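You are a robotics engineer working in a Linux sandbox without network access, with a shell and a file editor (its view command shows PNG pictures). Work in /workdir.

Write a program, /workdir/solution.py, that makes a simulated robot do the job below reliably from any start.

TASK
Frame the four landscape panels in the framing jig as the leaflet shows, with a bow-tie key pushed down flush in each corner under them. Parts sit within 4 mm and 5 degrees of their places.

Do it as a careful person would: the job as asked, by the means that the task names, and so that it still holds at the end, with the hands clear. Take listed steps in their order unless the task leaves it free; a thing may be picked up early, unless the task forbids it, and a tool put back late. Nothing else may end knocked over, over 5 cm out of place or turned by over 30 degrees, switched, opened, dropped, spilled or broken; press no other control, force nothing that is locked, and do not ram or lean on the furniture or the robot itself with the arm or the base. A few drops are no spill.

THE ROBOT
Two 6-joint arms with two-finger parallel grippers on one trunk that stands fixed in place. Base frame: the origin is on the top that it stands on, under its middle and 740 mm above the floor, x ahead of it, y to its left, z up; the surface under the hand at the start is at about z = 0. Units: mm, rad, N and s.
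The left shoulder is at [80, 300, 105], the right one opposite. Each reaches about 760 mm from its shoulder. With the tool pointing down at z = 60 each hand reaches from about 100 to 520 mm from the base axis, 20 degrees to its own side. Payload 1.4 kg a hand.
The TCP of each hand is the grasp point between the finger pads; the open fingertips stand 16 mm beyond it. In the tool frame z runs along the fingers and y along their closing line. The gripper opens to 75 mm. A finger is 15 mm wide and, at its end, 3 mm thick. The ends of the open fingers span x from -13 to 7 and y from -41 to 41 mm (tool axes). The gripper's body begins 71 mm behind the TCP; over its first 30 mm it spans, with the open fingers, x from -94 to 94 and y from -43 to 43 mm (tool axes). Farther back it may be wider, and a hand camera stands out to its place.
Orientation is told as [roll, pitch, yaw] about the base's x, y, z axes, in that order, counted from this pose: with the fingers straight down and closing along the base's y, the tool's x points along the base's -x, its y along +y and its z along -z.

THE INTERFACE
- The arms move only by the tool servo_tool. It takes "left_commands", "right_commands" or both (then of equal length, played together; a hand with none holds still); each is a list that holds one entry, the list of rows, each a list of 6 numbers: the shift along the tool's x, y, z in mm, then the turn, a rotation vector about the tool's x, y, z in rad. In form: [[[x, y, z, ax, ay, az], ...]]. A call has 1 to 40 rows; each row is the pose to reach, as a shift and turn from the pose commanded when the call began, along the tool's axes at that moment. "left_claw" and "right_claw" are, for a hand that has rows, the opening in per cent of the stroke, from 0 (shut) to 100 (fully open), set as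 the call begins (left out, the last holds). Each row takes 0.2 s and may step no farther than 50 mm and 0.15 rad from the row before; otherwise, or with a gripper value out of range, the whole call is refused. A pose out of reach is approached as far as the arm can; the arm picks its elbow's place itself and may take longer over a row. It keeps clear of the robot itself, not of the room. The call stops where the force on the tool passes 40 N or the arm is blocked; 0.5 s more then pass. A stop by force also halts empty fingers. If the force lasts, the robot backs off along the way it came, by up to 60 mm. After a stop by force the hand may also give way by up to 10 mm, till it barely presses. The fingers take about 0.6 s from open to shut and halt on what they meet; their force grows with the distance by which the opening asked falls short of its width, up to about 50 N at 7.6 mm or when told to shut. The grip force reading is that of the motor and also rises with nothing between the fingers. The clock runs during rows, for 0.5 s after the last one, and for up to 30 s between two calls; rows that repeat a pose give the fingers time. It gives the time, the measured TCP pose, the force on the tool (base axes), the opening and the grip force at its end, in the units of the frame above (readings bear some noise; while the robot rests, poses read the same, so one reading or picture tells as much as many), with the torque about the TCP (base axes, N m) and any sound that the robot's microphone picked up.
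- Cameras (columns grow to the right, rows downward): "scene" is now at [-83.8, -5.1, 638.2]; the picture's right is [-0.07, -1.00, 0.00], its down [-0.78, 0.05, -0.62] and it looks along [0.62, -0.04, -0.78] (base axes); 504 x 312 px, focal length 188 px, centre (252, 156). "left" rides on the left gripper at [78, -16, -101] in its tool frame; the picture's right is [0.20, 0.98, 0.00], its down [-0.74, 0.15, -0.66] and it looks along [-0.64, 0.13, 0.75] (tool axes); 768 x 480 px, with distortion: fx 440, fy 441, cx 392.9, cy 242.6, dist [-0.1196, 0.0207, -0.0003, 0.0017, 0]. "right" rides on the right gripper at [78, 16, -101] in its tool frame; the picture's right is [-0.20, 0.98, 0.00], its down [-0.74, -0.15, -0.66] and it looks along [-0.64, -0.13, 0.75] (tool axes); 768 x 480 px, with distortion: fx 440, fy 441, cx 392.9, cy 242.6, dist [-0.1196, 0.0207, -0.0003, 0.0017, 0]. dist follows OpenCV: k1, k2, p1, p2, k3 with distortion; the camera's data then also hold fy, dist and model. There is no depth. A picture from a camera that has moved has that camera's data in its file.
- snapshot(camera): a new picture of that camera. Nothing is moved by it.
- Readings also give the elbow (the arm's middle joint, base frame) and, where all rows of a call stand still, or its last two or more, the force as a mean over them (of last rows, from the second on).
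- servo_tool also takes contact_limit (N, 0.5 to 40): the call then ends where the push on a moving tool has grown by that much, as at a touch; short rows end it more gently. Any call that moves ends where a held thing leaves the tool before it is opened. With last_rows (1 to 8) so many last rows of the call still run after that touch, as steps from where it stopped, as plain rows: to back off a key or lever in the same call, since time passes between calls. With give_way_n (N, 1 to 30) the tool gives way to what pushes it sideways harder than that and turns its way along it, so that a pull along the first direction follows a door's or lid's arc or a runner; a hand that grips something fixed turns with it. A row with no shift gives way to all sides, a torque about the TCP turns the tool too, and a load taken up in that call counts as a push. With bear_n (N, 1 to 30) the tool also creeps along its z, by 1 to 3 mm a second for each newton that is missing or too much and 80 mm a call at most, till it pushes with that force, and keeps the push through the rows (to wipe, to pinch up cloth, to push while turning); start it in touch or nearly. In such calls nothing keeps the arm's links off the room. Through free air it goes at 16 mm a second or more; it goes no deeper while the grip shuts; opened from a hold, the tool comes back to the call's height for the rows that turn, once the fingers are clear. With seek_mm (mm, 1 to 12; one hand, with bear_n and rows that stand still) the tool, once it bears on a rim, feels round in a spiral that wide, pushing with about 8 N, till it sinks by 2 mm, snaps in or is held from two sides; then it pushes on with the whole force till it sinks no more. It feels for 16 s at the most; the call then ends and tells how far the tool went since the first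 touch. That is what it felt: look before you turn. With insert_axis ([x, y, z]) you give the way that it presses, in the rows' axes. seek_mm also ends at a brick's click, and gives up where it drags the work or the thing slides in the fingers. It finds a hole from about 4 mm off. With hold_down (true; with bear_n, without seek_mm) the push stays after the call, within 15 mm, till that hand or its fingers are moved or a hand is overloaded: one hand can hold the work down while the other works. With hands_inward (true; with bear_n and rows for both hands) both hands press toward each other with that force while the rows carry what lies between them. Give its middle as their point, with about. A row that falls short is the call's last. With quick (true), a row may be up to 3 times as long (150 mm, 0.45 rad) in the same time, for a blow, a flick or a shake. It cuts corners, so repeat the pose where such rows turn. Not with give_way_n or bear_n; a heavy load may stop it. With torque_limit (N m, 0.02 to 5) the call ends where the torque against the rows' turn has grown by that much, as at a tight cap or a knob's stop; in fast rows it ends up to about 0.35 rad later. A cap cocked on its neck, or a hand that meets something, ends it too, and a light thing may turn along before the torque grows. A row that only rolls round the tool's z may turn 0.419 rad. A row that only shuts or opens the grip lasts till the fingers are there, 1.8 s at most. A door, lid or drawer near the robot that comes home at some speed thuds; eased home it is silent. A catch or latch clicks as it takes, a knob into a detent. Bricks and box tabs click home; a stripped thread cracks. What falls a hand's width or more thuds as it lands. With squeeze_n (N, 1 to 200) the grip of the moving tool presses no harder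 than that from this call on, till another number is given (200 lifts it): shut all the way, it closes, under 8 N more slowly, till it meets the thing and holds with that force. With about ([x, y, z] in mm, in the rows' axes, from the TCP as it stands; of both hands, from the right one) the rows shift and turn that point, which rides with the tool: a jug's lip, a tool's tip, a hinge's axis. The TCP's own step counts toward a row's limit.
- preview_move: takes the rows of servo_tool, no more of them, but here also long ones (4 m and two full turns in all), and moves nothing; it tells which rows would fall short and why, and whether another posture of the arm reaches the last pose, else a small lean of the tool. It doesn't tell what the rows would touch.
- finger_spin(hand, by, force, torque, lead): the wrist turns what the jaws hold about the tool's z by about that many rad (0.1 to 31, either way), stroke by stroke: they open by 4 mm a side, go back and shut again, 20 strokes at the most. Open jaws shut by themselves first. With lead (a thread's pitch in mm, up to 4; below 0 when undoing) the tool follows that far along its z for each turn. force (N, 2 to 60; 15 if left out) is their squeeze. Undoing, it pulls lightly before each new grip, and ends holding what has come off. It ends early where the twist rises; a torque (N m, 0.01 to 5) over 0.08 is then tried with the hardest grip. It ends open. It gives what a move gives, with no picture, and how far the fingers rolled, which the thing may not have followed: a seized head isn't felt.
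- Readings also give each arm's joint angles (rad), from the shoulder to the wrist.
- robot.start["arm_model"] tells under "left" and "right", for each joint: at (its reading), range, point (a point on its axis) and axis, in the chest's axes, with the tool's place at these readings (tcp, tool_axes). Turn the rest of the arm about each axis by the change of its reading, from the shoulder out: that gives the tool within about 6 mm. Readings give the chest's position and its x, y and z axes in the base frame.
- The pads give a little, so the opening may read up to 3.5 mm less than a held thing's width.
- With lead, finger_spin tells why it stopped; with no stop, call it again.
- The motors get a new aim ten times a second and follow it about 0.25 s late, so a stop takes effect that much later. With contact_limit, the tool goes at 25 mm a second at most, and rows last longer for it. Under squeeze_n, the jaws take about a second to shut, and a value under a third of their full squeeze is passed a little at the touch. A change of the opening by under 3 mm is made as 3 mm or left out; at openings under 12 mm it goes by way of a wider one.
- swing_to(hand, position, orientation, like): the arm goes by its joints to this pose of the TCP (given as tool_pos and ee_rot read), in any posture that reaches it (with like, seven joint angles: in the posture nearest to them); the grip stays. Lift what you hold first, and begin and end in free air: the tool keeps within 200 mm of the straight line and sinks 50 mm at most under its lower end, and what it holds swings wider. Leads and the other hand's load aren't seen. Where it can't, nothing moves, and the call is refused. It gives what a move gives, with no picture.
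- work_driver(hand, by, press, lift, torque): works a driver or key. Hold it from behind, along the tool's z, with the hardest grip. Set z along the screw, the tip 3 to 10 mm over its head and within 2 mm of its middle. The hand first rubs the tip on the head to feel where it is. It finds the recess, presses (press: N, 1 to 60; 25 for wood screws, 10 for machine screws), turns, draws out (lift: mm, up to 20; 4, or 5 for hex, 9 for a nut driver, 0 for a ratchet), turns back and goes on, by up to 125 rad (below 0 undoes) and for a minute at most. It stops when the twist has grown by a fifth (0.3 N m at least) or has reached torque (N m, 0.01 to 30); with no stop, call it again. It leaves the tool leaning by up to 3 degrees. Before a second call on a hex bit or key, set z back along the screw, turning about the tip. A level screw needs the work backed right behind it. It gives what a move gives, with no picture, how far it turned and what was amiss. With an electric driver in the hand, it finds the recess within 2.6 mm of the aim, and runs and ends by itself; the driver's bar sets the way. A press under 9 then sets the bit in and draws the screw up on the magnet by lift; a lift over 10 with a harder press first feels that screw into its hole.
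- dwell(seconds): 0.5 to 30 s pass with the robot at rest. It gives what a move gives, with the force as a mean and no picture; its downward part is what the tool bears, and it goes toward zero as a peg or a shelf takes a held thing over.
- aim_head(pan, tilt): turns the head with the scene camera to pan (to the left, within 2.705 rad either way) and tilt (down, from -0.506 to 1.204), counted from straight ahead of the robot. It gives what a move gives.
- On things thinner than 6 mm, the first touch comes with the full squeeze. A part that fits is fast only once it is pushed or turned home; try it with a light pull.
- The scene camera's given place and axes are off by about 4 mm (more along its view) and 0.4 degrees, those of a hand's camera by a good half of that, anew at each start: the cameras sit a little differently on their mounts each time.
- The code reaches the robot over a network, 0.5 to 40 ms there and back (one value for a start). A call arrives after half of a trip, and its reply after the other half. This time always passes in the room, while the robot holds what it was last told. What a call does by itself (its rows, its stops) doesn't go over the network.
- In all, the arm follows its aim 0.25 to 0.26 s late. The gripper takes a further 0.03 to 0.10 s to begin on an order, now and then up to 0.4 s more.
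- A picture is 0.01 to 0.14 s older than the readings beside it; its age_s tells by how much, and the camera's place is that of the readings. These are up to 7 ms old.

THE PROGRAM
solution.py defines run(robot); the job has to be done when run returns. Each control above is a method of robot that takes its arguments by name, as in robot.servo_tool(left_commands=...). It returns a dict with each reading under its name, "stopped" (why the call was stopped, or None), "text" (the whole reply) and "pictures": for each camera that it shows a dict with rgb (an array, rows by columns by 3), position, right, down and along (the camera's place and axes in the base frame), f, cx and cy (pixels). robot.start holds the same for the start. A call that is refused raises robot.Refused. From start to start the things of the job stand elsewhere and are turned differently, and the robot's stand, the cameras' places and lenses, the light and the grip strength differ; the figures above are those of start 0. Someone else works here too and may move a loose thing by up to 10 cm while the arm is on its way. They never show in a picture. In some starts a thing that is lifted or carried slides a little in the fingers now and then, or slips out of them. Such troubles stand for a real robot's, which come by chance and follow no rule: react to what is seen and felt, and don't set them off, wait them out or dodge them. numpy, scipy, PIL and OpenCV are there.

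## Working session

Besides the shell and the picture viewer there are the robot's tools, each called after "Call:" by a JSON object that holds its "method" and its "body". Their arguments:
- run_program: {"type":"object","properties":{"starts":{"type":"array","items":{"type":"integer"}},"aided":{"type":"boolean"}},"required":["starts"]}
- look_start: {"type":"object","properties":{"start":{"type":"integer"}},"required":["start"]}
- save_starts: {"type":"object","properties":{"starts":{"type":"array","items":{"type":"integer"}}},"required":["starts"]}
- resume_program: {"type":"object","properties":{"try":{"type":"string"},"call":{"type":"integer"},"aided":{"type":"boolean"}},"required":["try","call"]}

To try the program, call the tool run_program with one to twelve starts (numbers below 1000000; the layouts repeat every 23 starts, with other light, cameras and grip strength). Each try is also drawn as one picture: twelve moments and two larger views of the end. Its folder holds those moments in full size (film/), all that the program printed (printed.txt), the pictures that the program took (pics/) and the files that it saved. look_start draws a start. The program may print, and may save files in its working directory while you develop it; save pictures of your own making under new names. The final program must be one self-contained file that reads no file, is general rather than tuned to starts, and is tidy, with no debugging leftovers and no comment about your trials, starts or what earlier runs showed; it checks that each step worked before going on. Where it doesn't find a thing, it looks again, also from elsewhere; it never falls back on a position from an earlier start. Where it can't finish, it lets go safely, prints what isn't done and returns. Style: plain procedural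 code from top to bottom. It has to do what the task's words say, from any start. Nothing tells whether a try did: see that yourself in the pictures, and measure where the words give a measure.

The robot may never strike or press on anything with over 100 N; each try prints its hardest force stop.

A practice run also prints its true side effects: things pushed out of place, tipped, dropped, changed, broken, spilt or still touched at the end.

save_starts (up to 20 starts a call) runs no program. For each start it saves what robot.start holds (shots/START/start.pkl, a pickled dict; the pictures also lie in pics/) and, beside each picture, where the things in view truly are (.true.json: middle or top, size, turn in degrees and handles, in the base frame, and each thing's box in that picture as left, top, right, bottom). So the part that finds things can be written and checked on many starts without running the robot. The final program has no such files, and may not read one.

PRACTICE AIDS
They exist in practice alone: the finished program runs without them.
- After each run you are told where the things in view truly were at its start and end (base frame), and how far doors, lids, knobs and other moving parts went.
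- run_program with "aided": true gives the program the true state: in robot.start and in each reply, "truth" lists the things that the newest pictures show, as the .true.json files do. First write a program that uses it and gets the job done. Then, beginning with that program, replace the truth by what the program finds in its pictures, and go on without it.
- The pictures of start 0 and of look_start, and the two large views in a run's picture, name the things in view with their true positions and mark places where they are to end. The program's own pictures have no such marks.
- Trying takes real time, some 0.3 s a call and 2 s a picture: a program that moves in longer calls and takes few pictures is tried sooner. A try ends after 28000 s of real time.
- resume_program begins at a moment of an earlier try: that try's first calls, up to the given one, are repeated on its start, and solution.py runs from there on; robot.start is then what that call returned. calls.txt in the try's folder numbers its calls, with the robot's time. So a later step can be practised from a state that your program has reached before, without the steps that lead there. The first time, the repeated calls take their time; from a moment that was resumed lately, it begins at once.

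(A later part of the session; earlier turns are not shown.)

View /workdir/pics/b.png

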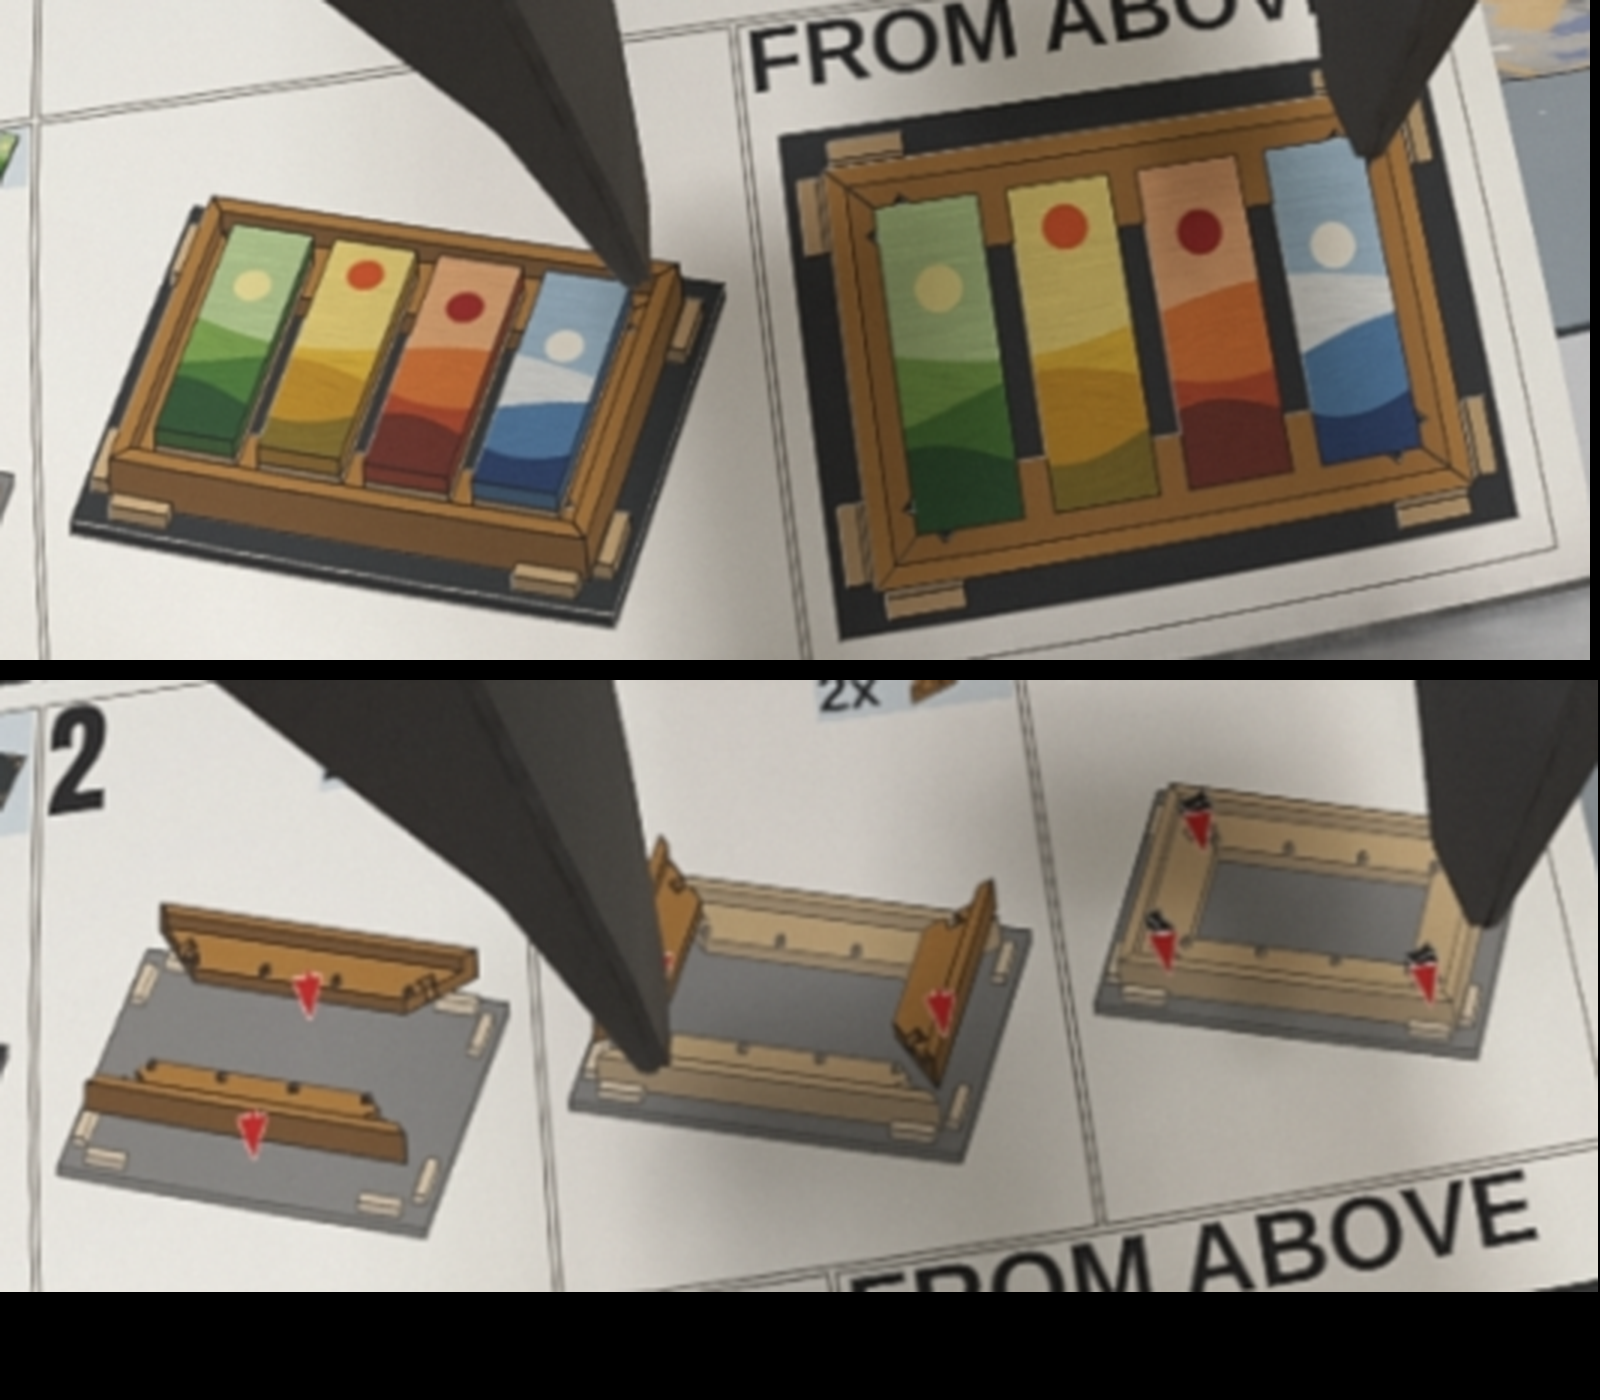

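```bash
cd /workdir; cat > dev/kin_test.py <<'E'
import pickle,numpy as np
from scipy.spatial.transform import Rotation as Rot
np.set_printoptions(precision=3,suppress=True,linewidth=200)
def zero_model(m):
    at=np.array(m['at']);P=np.array(m['point']);A=np.array(m['axis'])
    T=np.eye(4);T[:3,:3]=np.array(m['tool_axes']).T;T[:3,3]=m['tcp']
    P=P.copy();A=A.copy()
    for j in [0,1,3,4,5,6]:
        a=A[j]/np.linalg.norm(A[j]);R=Rot.from_rotvec(-a*at[j]).as_matrix();p=P[j].copy()
        for k in range(j+1,7):
            P[k]=R@(P[k]-p)+p;A[k]=R@A[k]
        T[:3,3]=R@(T[:3,3]-p)+p;T[:3,:3]=R@T[:3,:3]
    return P,A,T
for s in [0,1,4,7]:
    d=pickle.load(open(f'shots/{s}/start.pkl','rb'))
    for h in ['left','right']:
        P,A,T=zero_model(d['arm_model'][h])
        print(s,h,d[h+'_tool_pos'],d[h+'_ee_rot'],d[h+'_joint angles'],d['chest position'],d['arm_model'][h]['range'] if s==0 else '')
        if s in(0,4): print(np.c_[P,A]);print(T)
for s in range(23):
    d=pickle.load(open(f'shots/{s}/start.pkl','rb'))
    print(s,d['left_tool_pos'],d['right_tool_pos'],d['right_ee_rot'],d['head pan, tilt'],d['chest position'])
    for c in ['scene','left','right']:
        p=d['pictures'][c]
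        extra=''
        if c!='scene':
            R=Rot.from_euler('xyz',d[c+'_ee_rot']).as_matrix()@np.diag([-1.,1,-1])
            extra=(R.T@(p['position']-d[c+'_tool_pos']),R.T@p['along'],R.T@p['right'])
        else: extra=p['position']
        if s<6: print('    ',c,p['f'],p.get('fy'),p['cx'],p['cy'],p.get('dist'),p['rgb'].shape,extra)
E
python3 dev/kin_test.py
```

```text
0 left [392.1, 295.8, 113.3] [-0.005, 0.037, 0.003] [0.007, 0.44, 0.0, 1.339, 1.398, 1.564, 0.01] [0.1, 0.0, 105.2] [[-2.58309, 3.01942], [-1.53589, 2.05949], [0.0, 0.0], [0.03491, 3.05433], [-1.53589, 1.53589], [0.03491, 3.10669], [-2.05949, 2.05949]]
[[ 60.    300.    -40.9     0.      0.     -1.   ]
 [ 80.001 299.957   0.     -0.      1.      0.   ]
 [ 80.001 299.957   0.      0.      0.      0.   ]
 [ 79.939 299.935 264.065  -0.      1.      0.   ]
 [ 19.984 299.998 509.073  -0.      1.      0.   ]
 [-19.491 299.983 583.108  -1.     -0.      0.   ]
 [ 19.974 264.749 583.111  -0.      1.      0.   ]]
[[  1.      0.      0.     64.011]
 [  0.     -0.     -1.    133.686]
 [ -0.      1.     -0.    583.115]
 [  0.      0.      0.      1.   ]]
0 right [396.8, -295.2, 119.0] [0.007, 0.033, 0.0] [0.009, 0.459, 0.0, 1.29, 1.428, 1.564, 0.01] [0.1, 0.0, 105.2] [[-2.58309, 3.01942], [-1.53589, 2.05949], [0.0, 0.0], [0.03491, 3.05433], [-1.53589, 1.53589], [0.03491, 3.10669], [-2.05949, 2.05949]]
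[[  60.    -300.     -40.9      0.       0.       1.   ]
 [  80.001 -299.988    0.      -0.       1.       0.   ]
 [  80.001 -299.988    0.       0.       0.       0.   ]
 [  80.026 -299.998  264.041   -0.       1.      -0.   ]
 [  20.048 -299.994  509.025   -0.       1.      -0.   ]
 [ -19.388 -300.049  582.978    1.       0.       0.   ]
 [  20.079 -264.739  582.964   -0.       1.      -0.   ]]
[[   1.       0.      -0.      64.012]
 [   0.      -0.       1.    -133.726]
 [   0.      -1.      -0.     582.966]
 [   0.       0.       0.       1.   ]]
1 left [397.0, 295.5, 118.2] [-0.007, 0.016, 0.003] [0.007, 0.442, 0.0, 1.312, 1.403, 1.564, 0.01] [0.1, 0.1, 105.0] 
1 right [397.8, -295.5, 118.8] [0.007, 0.028, -0.004] [0.009, 0.459, 0.0, 1.29, 1.422, 1.564, 0.012] [0.1, 0.1, 105.0] 
4 left [393.8, 295.3, 122.2] [-0.007, 0.028, 0.004] [0.009, 0.442, 0.0, 1.3, 1.428, 1.564, 0.012] [-0.1, -0.2, 105.1] 
[[ 60.    300.    -40.9     0.      0.     -1.   ]
 [ 80.001 299.968   0.      0.      1.      0.   ]
 [ 80.001 299.968   0.      0.      0.      0.   ]
 [ 79.972 300.016 264.055   0.      1.      0.   ]
 [ 20.041 299.931 509.041   0.      1.     -0.   ]
 [-19.502 299.946 582.985  -1.      0.     -0.   ]
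 [ 20.045 264.648 583.023  -0.      1.     -0.   ]]
[[  1.     -0.      0.     64.063]
 [ -0.      0.     -1.    133.684]
 [  0.      1.      0.    583.059]
 [  0.      0.      0.      1.   ]]
4 right [161.2, -542.8, 124.7] [-0.016, 0.002, -0.007] [-1.026, 0.03, 0.0, 1.796, 1.302, 1.581, -1.019] [-0.1, -0.2, 105.1] 
[[  60.    -300.     -40.9      0.       0.       1.   ]
 [  80.014 -299.952    0.       0.       1.       0.   ]
 [  80.014 -299.952    0.       0.       0.       0.   ]
 [  79.985 -299.963  264.019    0.       1.       0.   ]
 [  19.989 -299.964  509.002    0.       1.       0.   ]
 [ -19.519 -299.982  582.997    1.      -0.      -0.   ]
 [  19.945 -264.672  583.011    0.       1.       0.   ]]
[[   1.      -0.       0.      63.915]
 [  -0.       0.       1.    -133.684]
 [  -0.      -1.       0.     582.973]
 [   0.       0.       0.       1.   ]]
7 left [392.9, 295.7, 114.0] [-0.005, 0.033, 0.003] [0.009, 0.442, 0.0, 1.333, 1.4, 1.566, 0.01] [0.0, 0.1, 105.0] 
7 right [183.3, -531.5, 119.0] [-0.007, 0.009, -0.004] [-0.939, 0.051, 0.0, 1.799, 1.29, 1.581, -0.935] [0.0, 0.1, 105.0] 
0 [392.1, 295.8, 113.3] [396.8, -295.2, 119.0] [0.007, 0.033, 0.0] [-0.068, 0.899] [0.1, 0.0, 105.2]
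     scene 188.3 None 252.0 156.0 None (312, 504, 3) [-83.8  -5.1 638.2]
     left 440.0 441.0 392.9 242.6 [-0.12   0.021 -0.     0.002  0.   ] (480, 768, 3) (array([  78.824,  -14.879, -100.68 ]), array([-0.645,  0.132,  0.752]), array([0.202, 0.979, 0.002]))
     right 440.0 441.0 392.9 242.6 [-0.12   0.021 -0.     0.002  0.   ] (480, 768, 3) (array([  77.448,   15.901, -100.09 ]), array([-0.644, -0.134,  0.753]), array([-0.204,  0.979, -0.001]))
1 [397.0, 295.5, 118.2] [397.8, -295.5, 118.8] [0.007, 0.028, -0.004] [-0.141, 1.07] [0.1, 0.1, 105.0]
     scene 224.6 None 252.0 156.0 None (312, 504, 3) [-94.9  -9.3 626. ]
     left 440.0 441.0 392.9 242.6 [-0.12   0.021 -0.     0.002  0.   ] (480, 768, 3) (array([  78.869,  -16.672, -100.537]), array([-0.643,  0.133,  0.754]), array([0.203, 0.979, 0.001]))
     right 440.0 441.0 392.9 242.6 [-0.12   0.021 -0.     0.002  0.   ] (480, 768, 3) (array([ 77.697,  16.901, -99.948]), array([-0.643, -0.133,  0.754]), array([-0.202,  0.979,  0.001]))
2 [398.1, 295.1, 108.4] [398.0, -295.1, 121.3] [0.009, 0.023, 0.0] [-0.262, 1.141] [-0.0, 0.2, 104.7]
     scene 213.7 None 252.0 156.0 None (312, 504, 3) [-101.4  -15.6  621.4]
     left 440.0 441.0 392.9 242.6 [-0.12   0.021 -0.     0.002  0.   ] (480, 768, 3) (array([  77.942,  -15.353, -100.523]), array([-0.644,  0.134,  0.753]), array([0.203, 0.979, 0.   ]))
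     right 440.0 441.0 392.9 242.6 [-0.12   0.021 -0.     0.002  0.   ] (480, 768, 3) (array([ 78.212,  15.396, -99.493]), array([-0.645, -0.132,  0.753]), array([-0.202,  0.979, -0.001]))
3 [397.6, 295.6, 122.3] [396.3, -295.5, 119.1] [0.007, 0.035, 0.0] [-0.157, 0.993] [-0.1, 0.2, 105.0]
     scene 229.3 None 252.0 156.0 None (312, 504, 3) [-90.2 -11.  631.1]
     left 440.0 441.0 392.9 242.6 [-0.12   0.021 -0.     0.002  0.   ] (480, 768, 3) (array([  78.336,  -17.427, -100.727]), array([-0.643,  0.131,  0.754]), array([0.202, 0.979, 0.002]))
     right 440.0 441.0 392.9 242.6 [-0.12   0.021 -0.     0.002  0.   ] (480, 768, 3) (array([ 78.73 ,  17.296, -99.387]), array([-0.643, -0.136,  0.754]), array([-0.204,  0.979,  0.002]))
4 [393.8, 295.3, 122.2] [161.2, -542.8, 124.7] [-0.016, 0.002, -0.007] [-0.321, 0.963] [-0.1, -0.2, 105.1]
     scene 252.5 None 252.0 156.0 None (312, 504, 3) [-91.2 -23.  633.3]
     left 440.0 441.0 392.9 242.6 [-0.12   0.021 -0.     0.002  0.   ] (480, 768, 3) (array([  78.605,  -15.5  , -100.433]), array([-0.644,  0.132,  0.754]), array([0.203, 0.979, 0.001]))
     right 440.0 441.0 392.9 242.6 [-0.12   0.021 -0.     0.002  0.   ] (480, 768, 3) (array([ 77.622,  15.664, -99.808]), array([-0.644, -0.132,  0.754]), array([-0.201,  0.979, -0.   ]))
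5 [396.5, 295.1, 114.4] [395.0, -295.5, 121.1] [0.012, 0.037, 0.004] [-0.093, 0.942] [0.1, -0.0, 105.0]
     scene 212.7 None 252.0 156.0 None (312, 504, 3) [-86.5  -6.8 634.8]
     left 440.0 441.0 392.9 242.6 [-0.12   0.021 -0.     0.002  0.   ] (480, 768, 3) (array([  78.856,  -16.352, -100.554]), array([-0.644,  0.134,  0.753]), array([ 0.201,  0.98 , -0.002]))
     right 440.0 441.0 392.9 242.6 [-0.12   0.021 -0.     0.002  0.   ] (480, 768, 3) (array([ 77.59 ,  16.894, -99.803]), array([-0.643, -0.134,  0.754]), array([-0.205,  0.979, -0.001]))
6 [397.2, 295.1, 106.7] [396.3, -295.8, 119.0] [0.009, 0.035, 0.009] [-0.15, 0.887] [-0.1, -0.0, 105.0]
7 [392.9, 295.7, 114.0] [183.3, -531.5, 119.0] [-0.007, 0.009, -0.004] [-0.164, 1.018] [0.0, 0.1, 105.0]
8 [398.1, 295.4, 114.4] [397.2, -296.3, 119.3] [0.011, 0.03, 0.019] [-0.279, 0.953] [-0.1, 0.3, 105.1]
9 [393.6, 295.4, 115.5] [396.2, -295.7, 119.7] [0.005, 0.033, -0.002] [-0.382, 1.07] [-0.1, -0.0, 105.1]
10 [398.7, 295.7, 116.0] [209.4, -621.2, 115.6] [-0.011, 0.005, -0.007] [-0.318, 0.969] [0.0, -0.0, 105.0]
11 [396.9, 295.5, 113.4] [186.0, -529.5, 118.8] [-0.007, 0.009, -0.002] [-0.159, 1.063] [-0.1, 0.0, 105.0]
12 [396.8, 295.0, 113.8] [182.8, -530.6, 119.3] [-0.002, 0.007, 0.0] [-0.103, 0.983] [0.1, 0.0, 104.9]
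13 [395.8, 295.7, 112.5] [396.5, -295.6, 119.1] [0.009, 0.035, -0.004] [-0.239, 1.072] [-0.0, 0.1, 104.9]
14 [397.7, 295.3, 120.6] [397.6, -296.9, 119.3] [-0.003, 0.028, -0.003] [-0.244, 1.031] [-0.1, 0.0, 105.0]
15 [394.7, 295.1, 113.3] [396.9, -295.0, 119.1] [0.007, 0.031, -0.001] [-0.241, 1.007] [-0.1, 0.0, 105.0]
16 [396.1, 295.1, 112.3] [396.2, -295.7, 118.9] [0.007, 0.035, -0.002] [-0.248, 0.899] [-0.1, -0.2, 105.0]
17 [398.1, 295.4, 114.2] [398.1, -295.2, 119.1] [0.009, 0.028, -0.002] [-0.127, 1.009] [0.1, 0.1, 105.1]
18 [397.1, 295.0, 115.9] [398.6, -296.1, 122.0] [0.007, 0.018, 0.003] [-0.346, 0.881] [-0.0, 0.2, 105.1]
19 [398.0, 295.2, 116.9] [396.1, -296.0, 119.3] [0.007, 0.035, 0.0] [-0.22, 0.909] [0.2, 0.1, 105.1]
20 [396.6, 295.0, 112.8] [396.5, -294.8, 119.3] [0.009, 0.033, -0.002] [-0.244, 1.03] [-0.1, 0.2, 104.9]
21 [395.8, 294.9, 112.9] [395.8, -295.8, 119.9] [0.007, 0.037, -0.002] [-0.414, 1.129] [0.0, -0.1, 105.0]
22 [392.8, 295.4, 114.3] [198.4, -523.7, 118.9] [-0.007, 0.009, -0.002] [-0.281, 1.025] [0.0, -0.1, 105.1]
```

```bash
cd /workdir; cat > dev/kin.py <<'E'
import numpy as np
from scipy.spatial.transform import Rotation as Rot
R0=np.diag([-1.,1,-1])
SIDE={'left':1,'right':-1}
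QLO=np.array([-2.583,-1.536,0.035,-1.536,0.035,-2.059]);QHI=np.array([3.019,2.059,3.054,1.536,3.107,2.059])
def rot_of(rpy): return Rot.from_euler('xyz',rpy).as_matrix()@R0
def rpy_of(R): return Rot.from_matrix(R@R0).as_euler('xyz')
def pose(p,R):
    T=np.eye(4);T[:3,:3]=R;T[:3,3]=p;return T
def inv(T):
    return pose(-T[:3,:3].T@T[:3,3],T[:3,:3].T)
def rotv(w): return Rot.from_rotvec(w).as_matrix()
def joints(h):
    s=SIDE[h]
    P=np.array([[60,300*s,0],[80,300*s,105],[80,300*s,369],[20,300*s,614],[20,300*s,688],[20,300*s,688.]])
    A=np.array([[0,0,-s],[0,1,0],[0,1,0],[0,1,0],[-s,0,0],[0,1,0.]])
    T=pose([64,133.7*s,688],np.array([[1,0,0],[0,0,-s],[0,s,0.]]))
    return P,A,T
def fk(h,q,frames=False):
    P,A,T0=joints(h)
    M=np.eye(4);ax=[]
    for p,a,t in zip(P,A,q):
        ax.append((M[:3,:3]@p+M[:3,3],M[:3,:3]@a))
        R=rotv(a*t);M=M@pose(p-R@p,R)
    return (M@T0,ax) if frames else M@T0
def ik(h,T):
    s=SIDE[h]
    x,z=T[:3,0],T[:3,2]
    W=T[:3,3]-166.3*z-44*x
    d=W[:2]-[60,300*s]
    az=np.arctan2(d[1],d[0])
    er=np.array([np.cos(az),np.sin(az),0]);et=np.array([-np.sin(az),np.cos(az),0])
    zr,zt,zz=z@er,z@et,z[2]
    q5=np.arccos(np.clip(-s*zt,-1,1))
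    phi=np.arctan2(zr,zz)%(2*np.pi)
    r=np.hypot(*d)-20-74*np.sin(phi);hgt=W[2]-105-74*np.cos(phi)
    L1,L2=264,np.hypot(60,245)
    c=(r*r+hgt*hgt-L1*L1-L2*L2)/(2*L1*L2)
    if abs(c)>1: return None
    e=np.arccos(c)
    q2=np.arctan2(r,hgt)-np.arctan2(L2*np.sin(e),L1+L2*np.cos(e))
    q3=e+np.arctan2(60,245)
    a5=np.cos(phi)*er-np.sin(phi)*np.array([0,0,1.])
    q6=np.arctan2(np.cross(a5,x)@z,a5@x)*-s
    return np.array([-s*az,q2,q3,phi-q2-q3,q5,q6])
def margin(h,T):
    q=ik(h,T)
    return -1 if q is None else min((q-QLO).min(),(QHI-q).min())
def q_of(r,h):
    q=r[h+'_joint angles'];return np.array(q[:2]+q[3:])
def T_of(r,h): return pose(r[h+'_tool_pos'],rot_of(r[h+'_ee_rot']))
E
cat > dev/kin_test.py <<'E'
import sys;sys.path.insert(0,'dev')
from kin import *
import pickle
np.set_printoptions(precision=3,suppress=True,linewidth=200)
for s in [0,4,10]:
    d=pickle.load(open(f'shots/{s}/start.pkl','rb'))
    for h in SIDE:
        T=fk(h,q_of(d,h));print(T[:3,3]-d[h+'_tool_pos'],rpy_of(T[:3,:3])-d[h+'_ee_rot'],ik(h,T_of(d,h))-q_of(d,h))
for h in SIDE:
    q=np.array([.3,.5,1.2,.9,1.2,.7]);print(ik(h,fk(h,q)))
# reach table
for pitch in [0,-.2,-.4,.3]:
  print('pitch',pitch)
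  for z in [20,60,100,150,200,250]:
    ok=[r for r in range(50,800,5) if margin('right',pose([60+r,-300,z],rot_of([0,pitch,0])))>0.01]
    print(z,ok[0] if ok else None,ok[-1] if ok else None)
E
python3 dev/kin_test.py
```

```text
[-0.037  0.305  0.031] [-0.001 -0.002  0.   ] [ 0.001  0.002 -0.002  0.002  0.001  0.001]
[-0.583 -0.204 -0.289] [-0.001  0.002 -0.001] [ 0.     0.    -0.002 -0.001 -0.001 -0.001]
[-0.067  0.038 -0.134] [ 0.001  0.    -0.001] [-0.    -0.    -0.     0.    -0.001  0.001]
[ 0.218 -0.138  0.189] [-0.001 -0.    -0.   ] [-0.     0.     0.001  0.    -0.    -0.001]
[ 0.117 -0.276 -0.006] [ 0.    -0.001  0.   ] [-0.001  0.     0.     0.    -0.    -0.001]
[-0.142  0.039 -0.242] [ 0.002  0.001 -0.   ] [ 0.    -0.002  0.001 -0.002 -0.     0.   ]
[0.3 0.5 1.2 0.9 1.2 0.7]
[0.3 0.5 1.2 0.9 1.2 0.7]
pitch 0
20 50 465
60 50 440
100 50 410
150 110 340
200 None None
250 None None
pitch -0.2
20 50 515
60 50 500
100 50 475
150 80 435
200 155 360
250 None None
pitch -0.4
20 50 565
60 50 550
100 50 530
150 60 500
200 105 460
250 180 385
pitch 0.3
20 50 365
60 50 330
100 50 270
150 None None
200 None None
250 None None
```

```bash
cd /workdir; cat > dev/mv0.py <<'E'
import time,pickle
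CMD={};LOG=[]
def init(robot):
    for h in SIDE: CMD[h]=T_of(robot.start,h)
    LOG.append(dict(kind='start',r={k:v for k,v in robot.start.items()}))
def rows_for(h,path):
    B=inv(CMD[h]);rows=[]
    for T in path:
        D=B@T;rows.append([float(v) for v in np.r_[D[:3,3],Rot.from_matrix(D[:3,:3]).as_rotvec()]])
    return rows
def line(A,B,step=35,turn=0.12):
    w=Rot.from_matrix(A[:3,:3].T@B[:3,:3]).as_rotvec();d=B[:3,3]-A[:3,3]
    n=int(max(1,np.ceil(np.linalg.norm(d)/step),np.ceil(np.linalg.norm(w)/turn)))
    return [pose(A[:3,3]+d*(i+1)/n,A[:3,:3]@rotv(w*(i+1)/n)) for i in range(n)]
def jline(h,A,B,step=35,turn=0.12):
    qa,qb=ik(h,A),ik(h,B)
    for n in range(1,60):
        P=[A]+[fk(h,qa+(qb-qa)*(i+1)/n) for i in range(n)]
        if all(np.linalg.norm(a[:3,3]-b[:3,3])<=step and Rot.from_matrix(a[:3,:3].T@b[:3,:3]).magnitude()<=turn for a,b in zip(P,P[1:])): return P[1:]
def play(robot,h,path,claw=None,**kw):
    a={h+'_commands':[rows_for(h,path)]}
    if claw is not None: a[h+'_claw']=claw
    r=robot.servo_tool(**a,**kw)
    CMD[h]=path[-1]
    LOG.append(dict(kind='move',h=h,path=path,claw=claw,kw=kw,r={k:v for k,v in r.items() if k!='pictures'}))
    return r
def snap(robot,h):
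    r=robot.snapshot(camera=h)
    LOG.append(dict(kind='snap',h=h,pic=r['pictures'][h],truth=r.get('truth')))
    return r['pictures'][h]
def save():
    pickle.dump(LOG,open('log.pkl','wb'))
def show(r,h,tag=''):
    print(tag,h,'cmd',np.round(CMD[h][:3,3],1),np.round(rpy_of(CMD[h][:3,:3]),3),'got',r[h+'_tool_pos'],r[h+'_ee_rot'],'F',r[h+'_force'],'w',r[h+'_grip_width'],r[h+'_finger_force'],'stop',r['stopped'],'t',r['t'])
CAM={'left':(np.array([78.4,-16,-100.6]),np.array([-.6436,.1328,.7535])),'right':(np.array([78,16,-99.8]),np.array([-.6436,-.1338,.7535]))}
def view_pose(h,P,dist,yaw,pitch,up=0.2):
    R=rot_of([0,pitch,yaw]);c,al=CAM[h]
    dn=np.array([-.74,.15*SIDE[h],-.66]);d=al-up*dn;d/=np.linalg.norm(d)
    return pose(np.array(P)-R@(c+d*dist),R)
E
cat > dev/exp1.py <<'E'
def run(robot):
    init(robot)
    rng=np.random.default_rng(0)
    def views(h,P,dists,n,ups=(0.1,0.35),zmin=85):
        out=[]
        for k in range(5000):
            T=view_pose(h,P,rng.uniform(*dists),rng.uniform(-2.4,2.4),rng.uniform(-.1,.6),rng.uniform(*ups))
            if margin(h,T)>0.05 and T[2,3]>zmin and T[0,3]<470 and np.hypot(T[0,3]-60,T[1,3]-300*SIDE[h])>170 and T[1,3]*SIDE[h]>-60 and T[0,3]>130:
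                out.append(T)
            if len(out)==n: break
        out.sort(key=lambda T:ik(h,T)[5])
        print(h,P,len(out))
        for T in out:
            path=jline(h,CMD[h],T)
            if min(p[2,3] for p in path)<zmin-8:
                print('skip');continue
            r=play(robot,h,path+[T]);show(r,h);snap(robot,h)
    home={h:CMD[h] for h in SIDE}
    views('right',[315,-150,10],(260,380),12)
    views('right',[315,-366,20],(200,300),4)
    play(robot,'right',jline('right',CMD['right'],home['right']))
    views('left',[315,66,20],(200,300),8)
    views('left',[200,66,20],(150,190),5,zmin=70)
    views('left',[433,220,20],(170,240),4,zmin=75)
    views('left',[254,356,7],(150,190),4,zmin=65)
    save()
E
cat dev/kin.py dev/mv0.py dev/exp1.py > solution.py
```

```text
(no output)
```

Call:
{"method": "run_program", "body": {"starts": [3], "aided": true}}

```text
start 3: the program ran to its end; ended at 105 s after 75 calls; force stops 0; side effects: none; picture: runs/005_start3/film.png
truly, at the start (base frame, mm): framing jig middle [315.0, -150.0, 13.0], turned -90.0 degrees; long frame rail middle [315.0, 66.0, 27.0], turned 0.0 degrees; short frame rail middle [433.0, 220.0, 27.0], turned 90.0 degrees; bow-tie key middle [124.0, -29.0, 7.0], turned 63.0 degrees; bow-tie key middle [254.0, 356.0, 7.0], turned 0.0 degrees; long frame rail middle [315.0, -366.0, 27.0], turned 180.0 degrees; short frame rail middle [444.0, -585.0, 27.0], turned 79.0 degrees; bow-tie key middle [316.0, -615.0, 16.0], turned 42.0 degrees; bow-tie key middle [166.0, -590.0, 16.0], turned 126.0 degrees; green landscape panel middle [350.0, -510.0, 21.0], turned 177.0 degrees; yellow landscape panel middle [267.0, 210.0, 21.0], turned -1.0 degrees;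 orange landscape panel middle [222.0, -480.0, 21.0], turned -41.0 degrees; blue landscape panel middle [350.0, 210.0, 21.0], turned 3.0 degrees; moulding board middle [315.0, 180.0, 5.0], turned -90.0 degrees; framing leaflet middle [613.0, -330.0, 133.0], turned -87.0 degrees; picture board middle [315.0, -480.0, 5.0], turned -90.0 degrees
truly, at the end (base frame, mm): framing jig middle [315.0, -150.0, 13.0], turned -90.0 degrees; long frame rail middle [343.0, 76.0, 27.0], turned 0.0 degrees; short frame rail middle [433.0, 220.0, 27.0], turned 90.0 degrees; bow-tie key middle [124.0, -29.0, 7.0], turned 63.0 degrees; bow-tie key middle [254.0, 356.0, 7.0], turned 0.0 degrees; long frame rail middle [315.0, -366.0, 27.0], turned 180.0 degrees; short frame rail middle [444.0, -585.0, 27.0], turned 79.0 degrees; bow-tie key middle [316.0, -615.0, 16.0], turned 42.0 degrees; bow-tie key middle [166.0, -590.0, 16.0], turned 126.0 degrees; green landscape panel middle [350.0, -510.0, 21.0], turned 177.0 degrees; yellow landscape panel middle [267.0, 210.0, 21.0], turned -1.0 degrees; orange landscape panel middle [222.0, -480.0, 21.0], turned -41.0 degrees; blue landscape panel middle [350.0, 210.0, 21.0], turned 3.0 degrees; moulding board middle [315.0, 180.0, 5.0], turned -90.0 degrees; framing leaflet middle [613.0, -330.0, 133.0], turned -87.0 degrees; picture board middle [315.0, -480.0, 5.0], turned -90.0 degrees
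.9] [0.009, 0.01, 0.356] F [4.6, -2.8, 0.4] w 75.1 0.0 stop None t 55.1
 left cmd [322.   57.3 136.7] [-0.     0.33   1.259] got [321.6, 57.0, 134.6] [0.009, 0.321, 1.253] F [3.5, -1.4, 1.9] w 75.1 0.0 stop None t 57.6
 left cmd [319.5  40.6 133.9] [0.    0.251 1.313] got [318.0, 42.4, 131.1] [0.012, 0.249, 1.318] F [1.9, 0.5, -0.4] w 75.1 0.0 stop None t 58.6
 left cmd [325.4  37.1 162.7] [0.    0.312 1.419] got [325.0, 36.5, 154.5] [0.012, 0.292, 1.413] F [-0.1, -0.4, -2.8] w 75.1 0.1 stop None t 59.8
left [200, 66, 20] 5
 left cmd [197.1  55.6  74.7] [ 0.     0.383 -1.613] got [197.9, 55.5, 76.4] [0.002, 0.367, -1.597] F [-1.2, 2.5, 0.5] w 75.1 0.0 stop None t 66.0
 left cmd [201.9  61.8  81. ] [ 0.000e+00  1.000e-03 -1.292e+00] got [202.1, 61.6, 79.4] [0.003, 0.016, -1.304] F [0.7, -1.9, 0.9] w 75.1 0.1 stop None t 67.8
 left cmd [201.8  65.5  78. ] [ 0.    -0.004 -0.339] got [200.7, 65.4, 76.8] [0.005, 0.005, -0.351] F [1.5, -2.2, 0.7] w 75.1 0.2 stop None t 70.1
 left cmd [200.7  66.4  78.8] [ 0.    -0.019  0.414] got [199.2, 65.2, 78.4] [0.007, -0.014, 0.4] F [-0.7, -0.6, 1.1] w 75.1 0.1 stop None t 72.3
 left cmd [204.   80.4  90.7] [-0.     0.092  1.207] got [203.9, 79.5, 91.0] [-0.004, 0.084, 1.196] F [1.3, -2.5, 1.6] w 75.1 0.0 stop None t 74.5
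left [433, 220, 20] 4
 left cmd [418.9 208.8 131.9] [ 0.     0.447 -2.057] got [415.2, 206.0, 133.1] [0.009, 0.44, -2.049] F [-2.7, 2.1, -0.5] w 75.1 0.0 stop None t 80.9
 left cmd [420.9 188.9  76.1] [-0.     0.416 -1.98 ] got [422.1, 190.6, 84.2] [0.014, 0.422, -1.976] F [-0.3, 0.4, 1.6] w 75.1 0.0 stop None t 82.1
 left cmd [391.4 208.9 116.4] [0.    0.007 0.048] got [389.5, 209.0, 109.9] [0.009, 0.023, 0.037] F [-0.3, -0.7, -1.1] w 75.1 0.1 stop None t 86.5
 left cmd [438.2 222.2  95.6] [0.    0.355 1.689] got [436.9, 222.2, 91.5] [0.011, 0.349, 1.683] F [4.1, -0.3, 1.2] w 75.1 0.0 stop None t 90.2
left [254, 356, 7] 4
 left cmd [257.5 348.8  73.1] [-0.     0.073 -1.161] got [257.8, 348.2, 72.7] [-0.005, 0.068, -1.147] F [2.7, 0.4, 0.1] w 75.1 0.1 stop None t 96.0
 left cmd [256.9 354.7  78.7] [ 0.     0.028 -0.406] got [255.5, 354.2, 77.6] [0.007, 0.033, -0.414] F [-2.5, -0.4, -1.8] w 75.1 0.1 stop None t 98.2
 left cmd [253.2 359.4  69.8] [ 0.    -0.004  1.661] got [253.1, 358.8, 69.7] [0.009, -0.003, 1.653] F [2.2, 0.7, 0.8] w 75.1 0.0 stop None t 102.6
 left cmd [256.1 362.   66.1] [-0.     0.462  2.123] got [255.8, 362.3, 67.3] [-0.005, 0.448, 2.11] F [1.7, 0.2, 0.1] w 75.1 0.0 stop None t 104.6
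```

```bash
cd /workdir; cat > dev/mont.py <<'E'
import sys,glob
from PIL import Image,ImageDraw
def mont(files,out,cols=3,scale=1.0,rot=True):
    w,h=int(768*scale),int(480*scale)
    W=Image.new('RGB',(w*cols,h*((len(files)+cols-1)//cols)))
    for i,f in enumerate(files):
        im=Image.open(f).convert('RGB')
        if rot and 'scene' not in f and 'film' not in f: im=im.rotate(180)
        im=im.resize((w,h),Image.LANCZOS);ImageDraw.Draw(im).text((4,h-14),f.split('/')[-1],fill=(255,0,255))
        W.paste(im,((i%cols)*w,(i//cols)*h))
    W.save(out)
if __name__=='__main__':
    mont(sys.argv[4:],sys.argv[1],int(sys.argv[2]),float(sys.argv[3]))
E
ls runs/005_start3 runs/005_start3/pics/*.png | tr '\n' ' '; python3 dev/mont.py pics/b.png 3 0.8 $(ls runs/005_start3/pics/*right.png | sed -n 2,13p);  python3 dev/mont.py pics/a.png 3 0.8 $(ls runs/005_start3/pics/*left.png | sed -n 7,18p)
```

```text
runs/005_start3/pics/000_left.png runs/005_start3/pics/000_right.png runs/005_start3/pics/000_scene.png runs/005_start3/pics/002_right.png runs/005_start3/pics/005_right.png runs/005_start3/pics/007_right.png runs/005_start3/pics/009_right.png runs/005_start3/pics/012_right.png runs/005_start3/pics/014_right.png runs/005_start3/pics/016_right.png runs/005_start3/pics/018_right.png runs/005_start3/pics/021_right.png runs/005_start3/pics/023_right.png runs/005_start3/pics/025_right.png runs/005_start3/pics/027_right.png runs/005_start3/pics/030_right.png runs/005_start3/pics/032_right.png runs/005_start3/pics/035_right.png runs/005_start3/pics/037_right.png runs/005_start3/pics/041_left.png runs/005_start3/pics/044_left.png runs/005_start3/pics/046_left.png runs/005_start3/pics/048_left.png runs/005_start3/pics/051_left.png runs/005_start3/pics/053_left.png runs/005_start3/pics/055_left.png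 runs/005_start3/pics/057_left.png runs/005_start3/pics/060_left.png runs/005_start3/pics/062_left.png runs/005_start3/pics/064_left.png runs/005_start3/pics/067_left.png runs/005_start3/pics/069_left.png runs/005_start3/pics/072_left.png runs/005_start3/pics/074_left.png runs/005_start3/pics/077_left.png runs/005_start3/pics/079_left.png runs/005_start3/pics/082_left.png runs/005_start3/pics/084_left.png runs/005_start3/pics/087_left.png runs/005_start3/pics/089_left.png  runs/005_start3: calls.txt film film.png log.pkl pics printed.txt solution.py 
```

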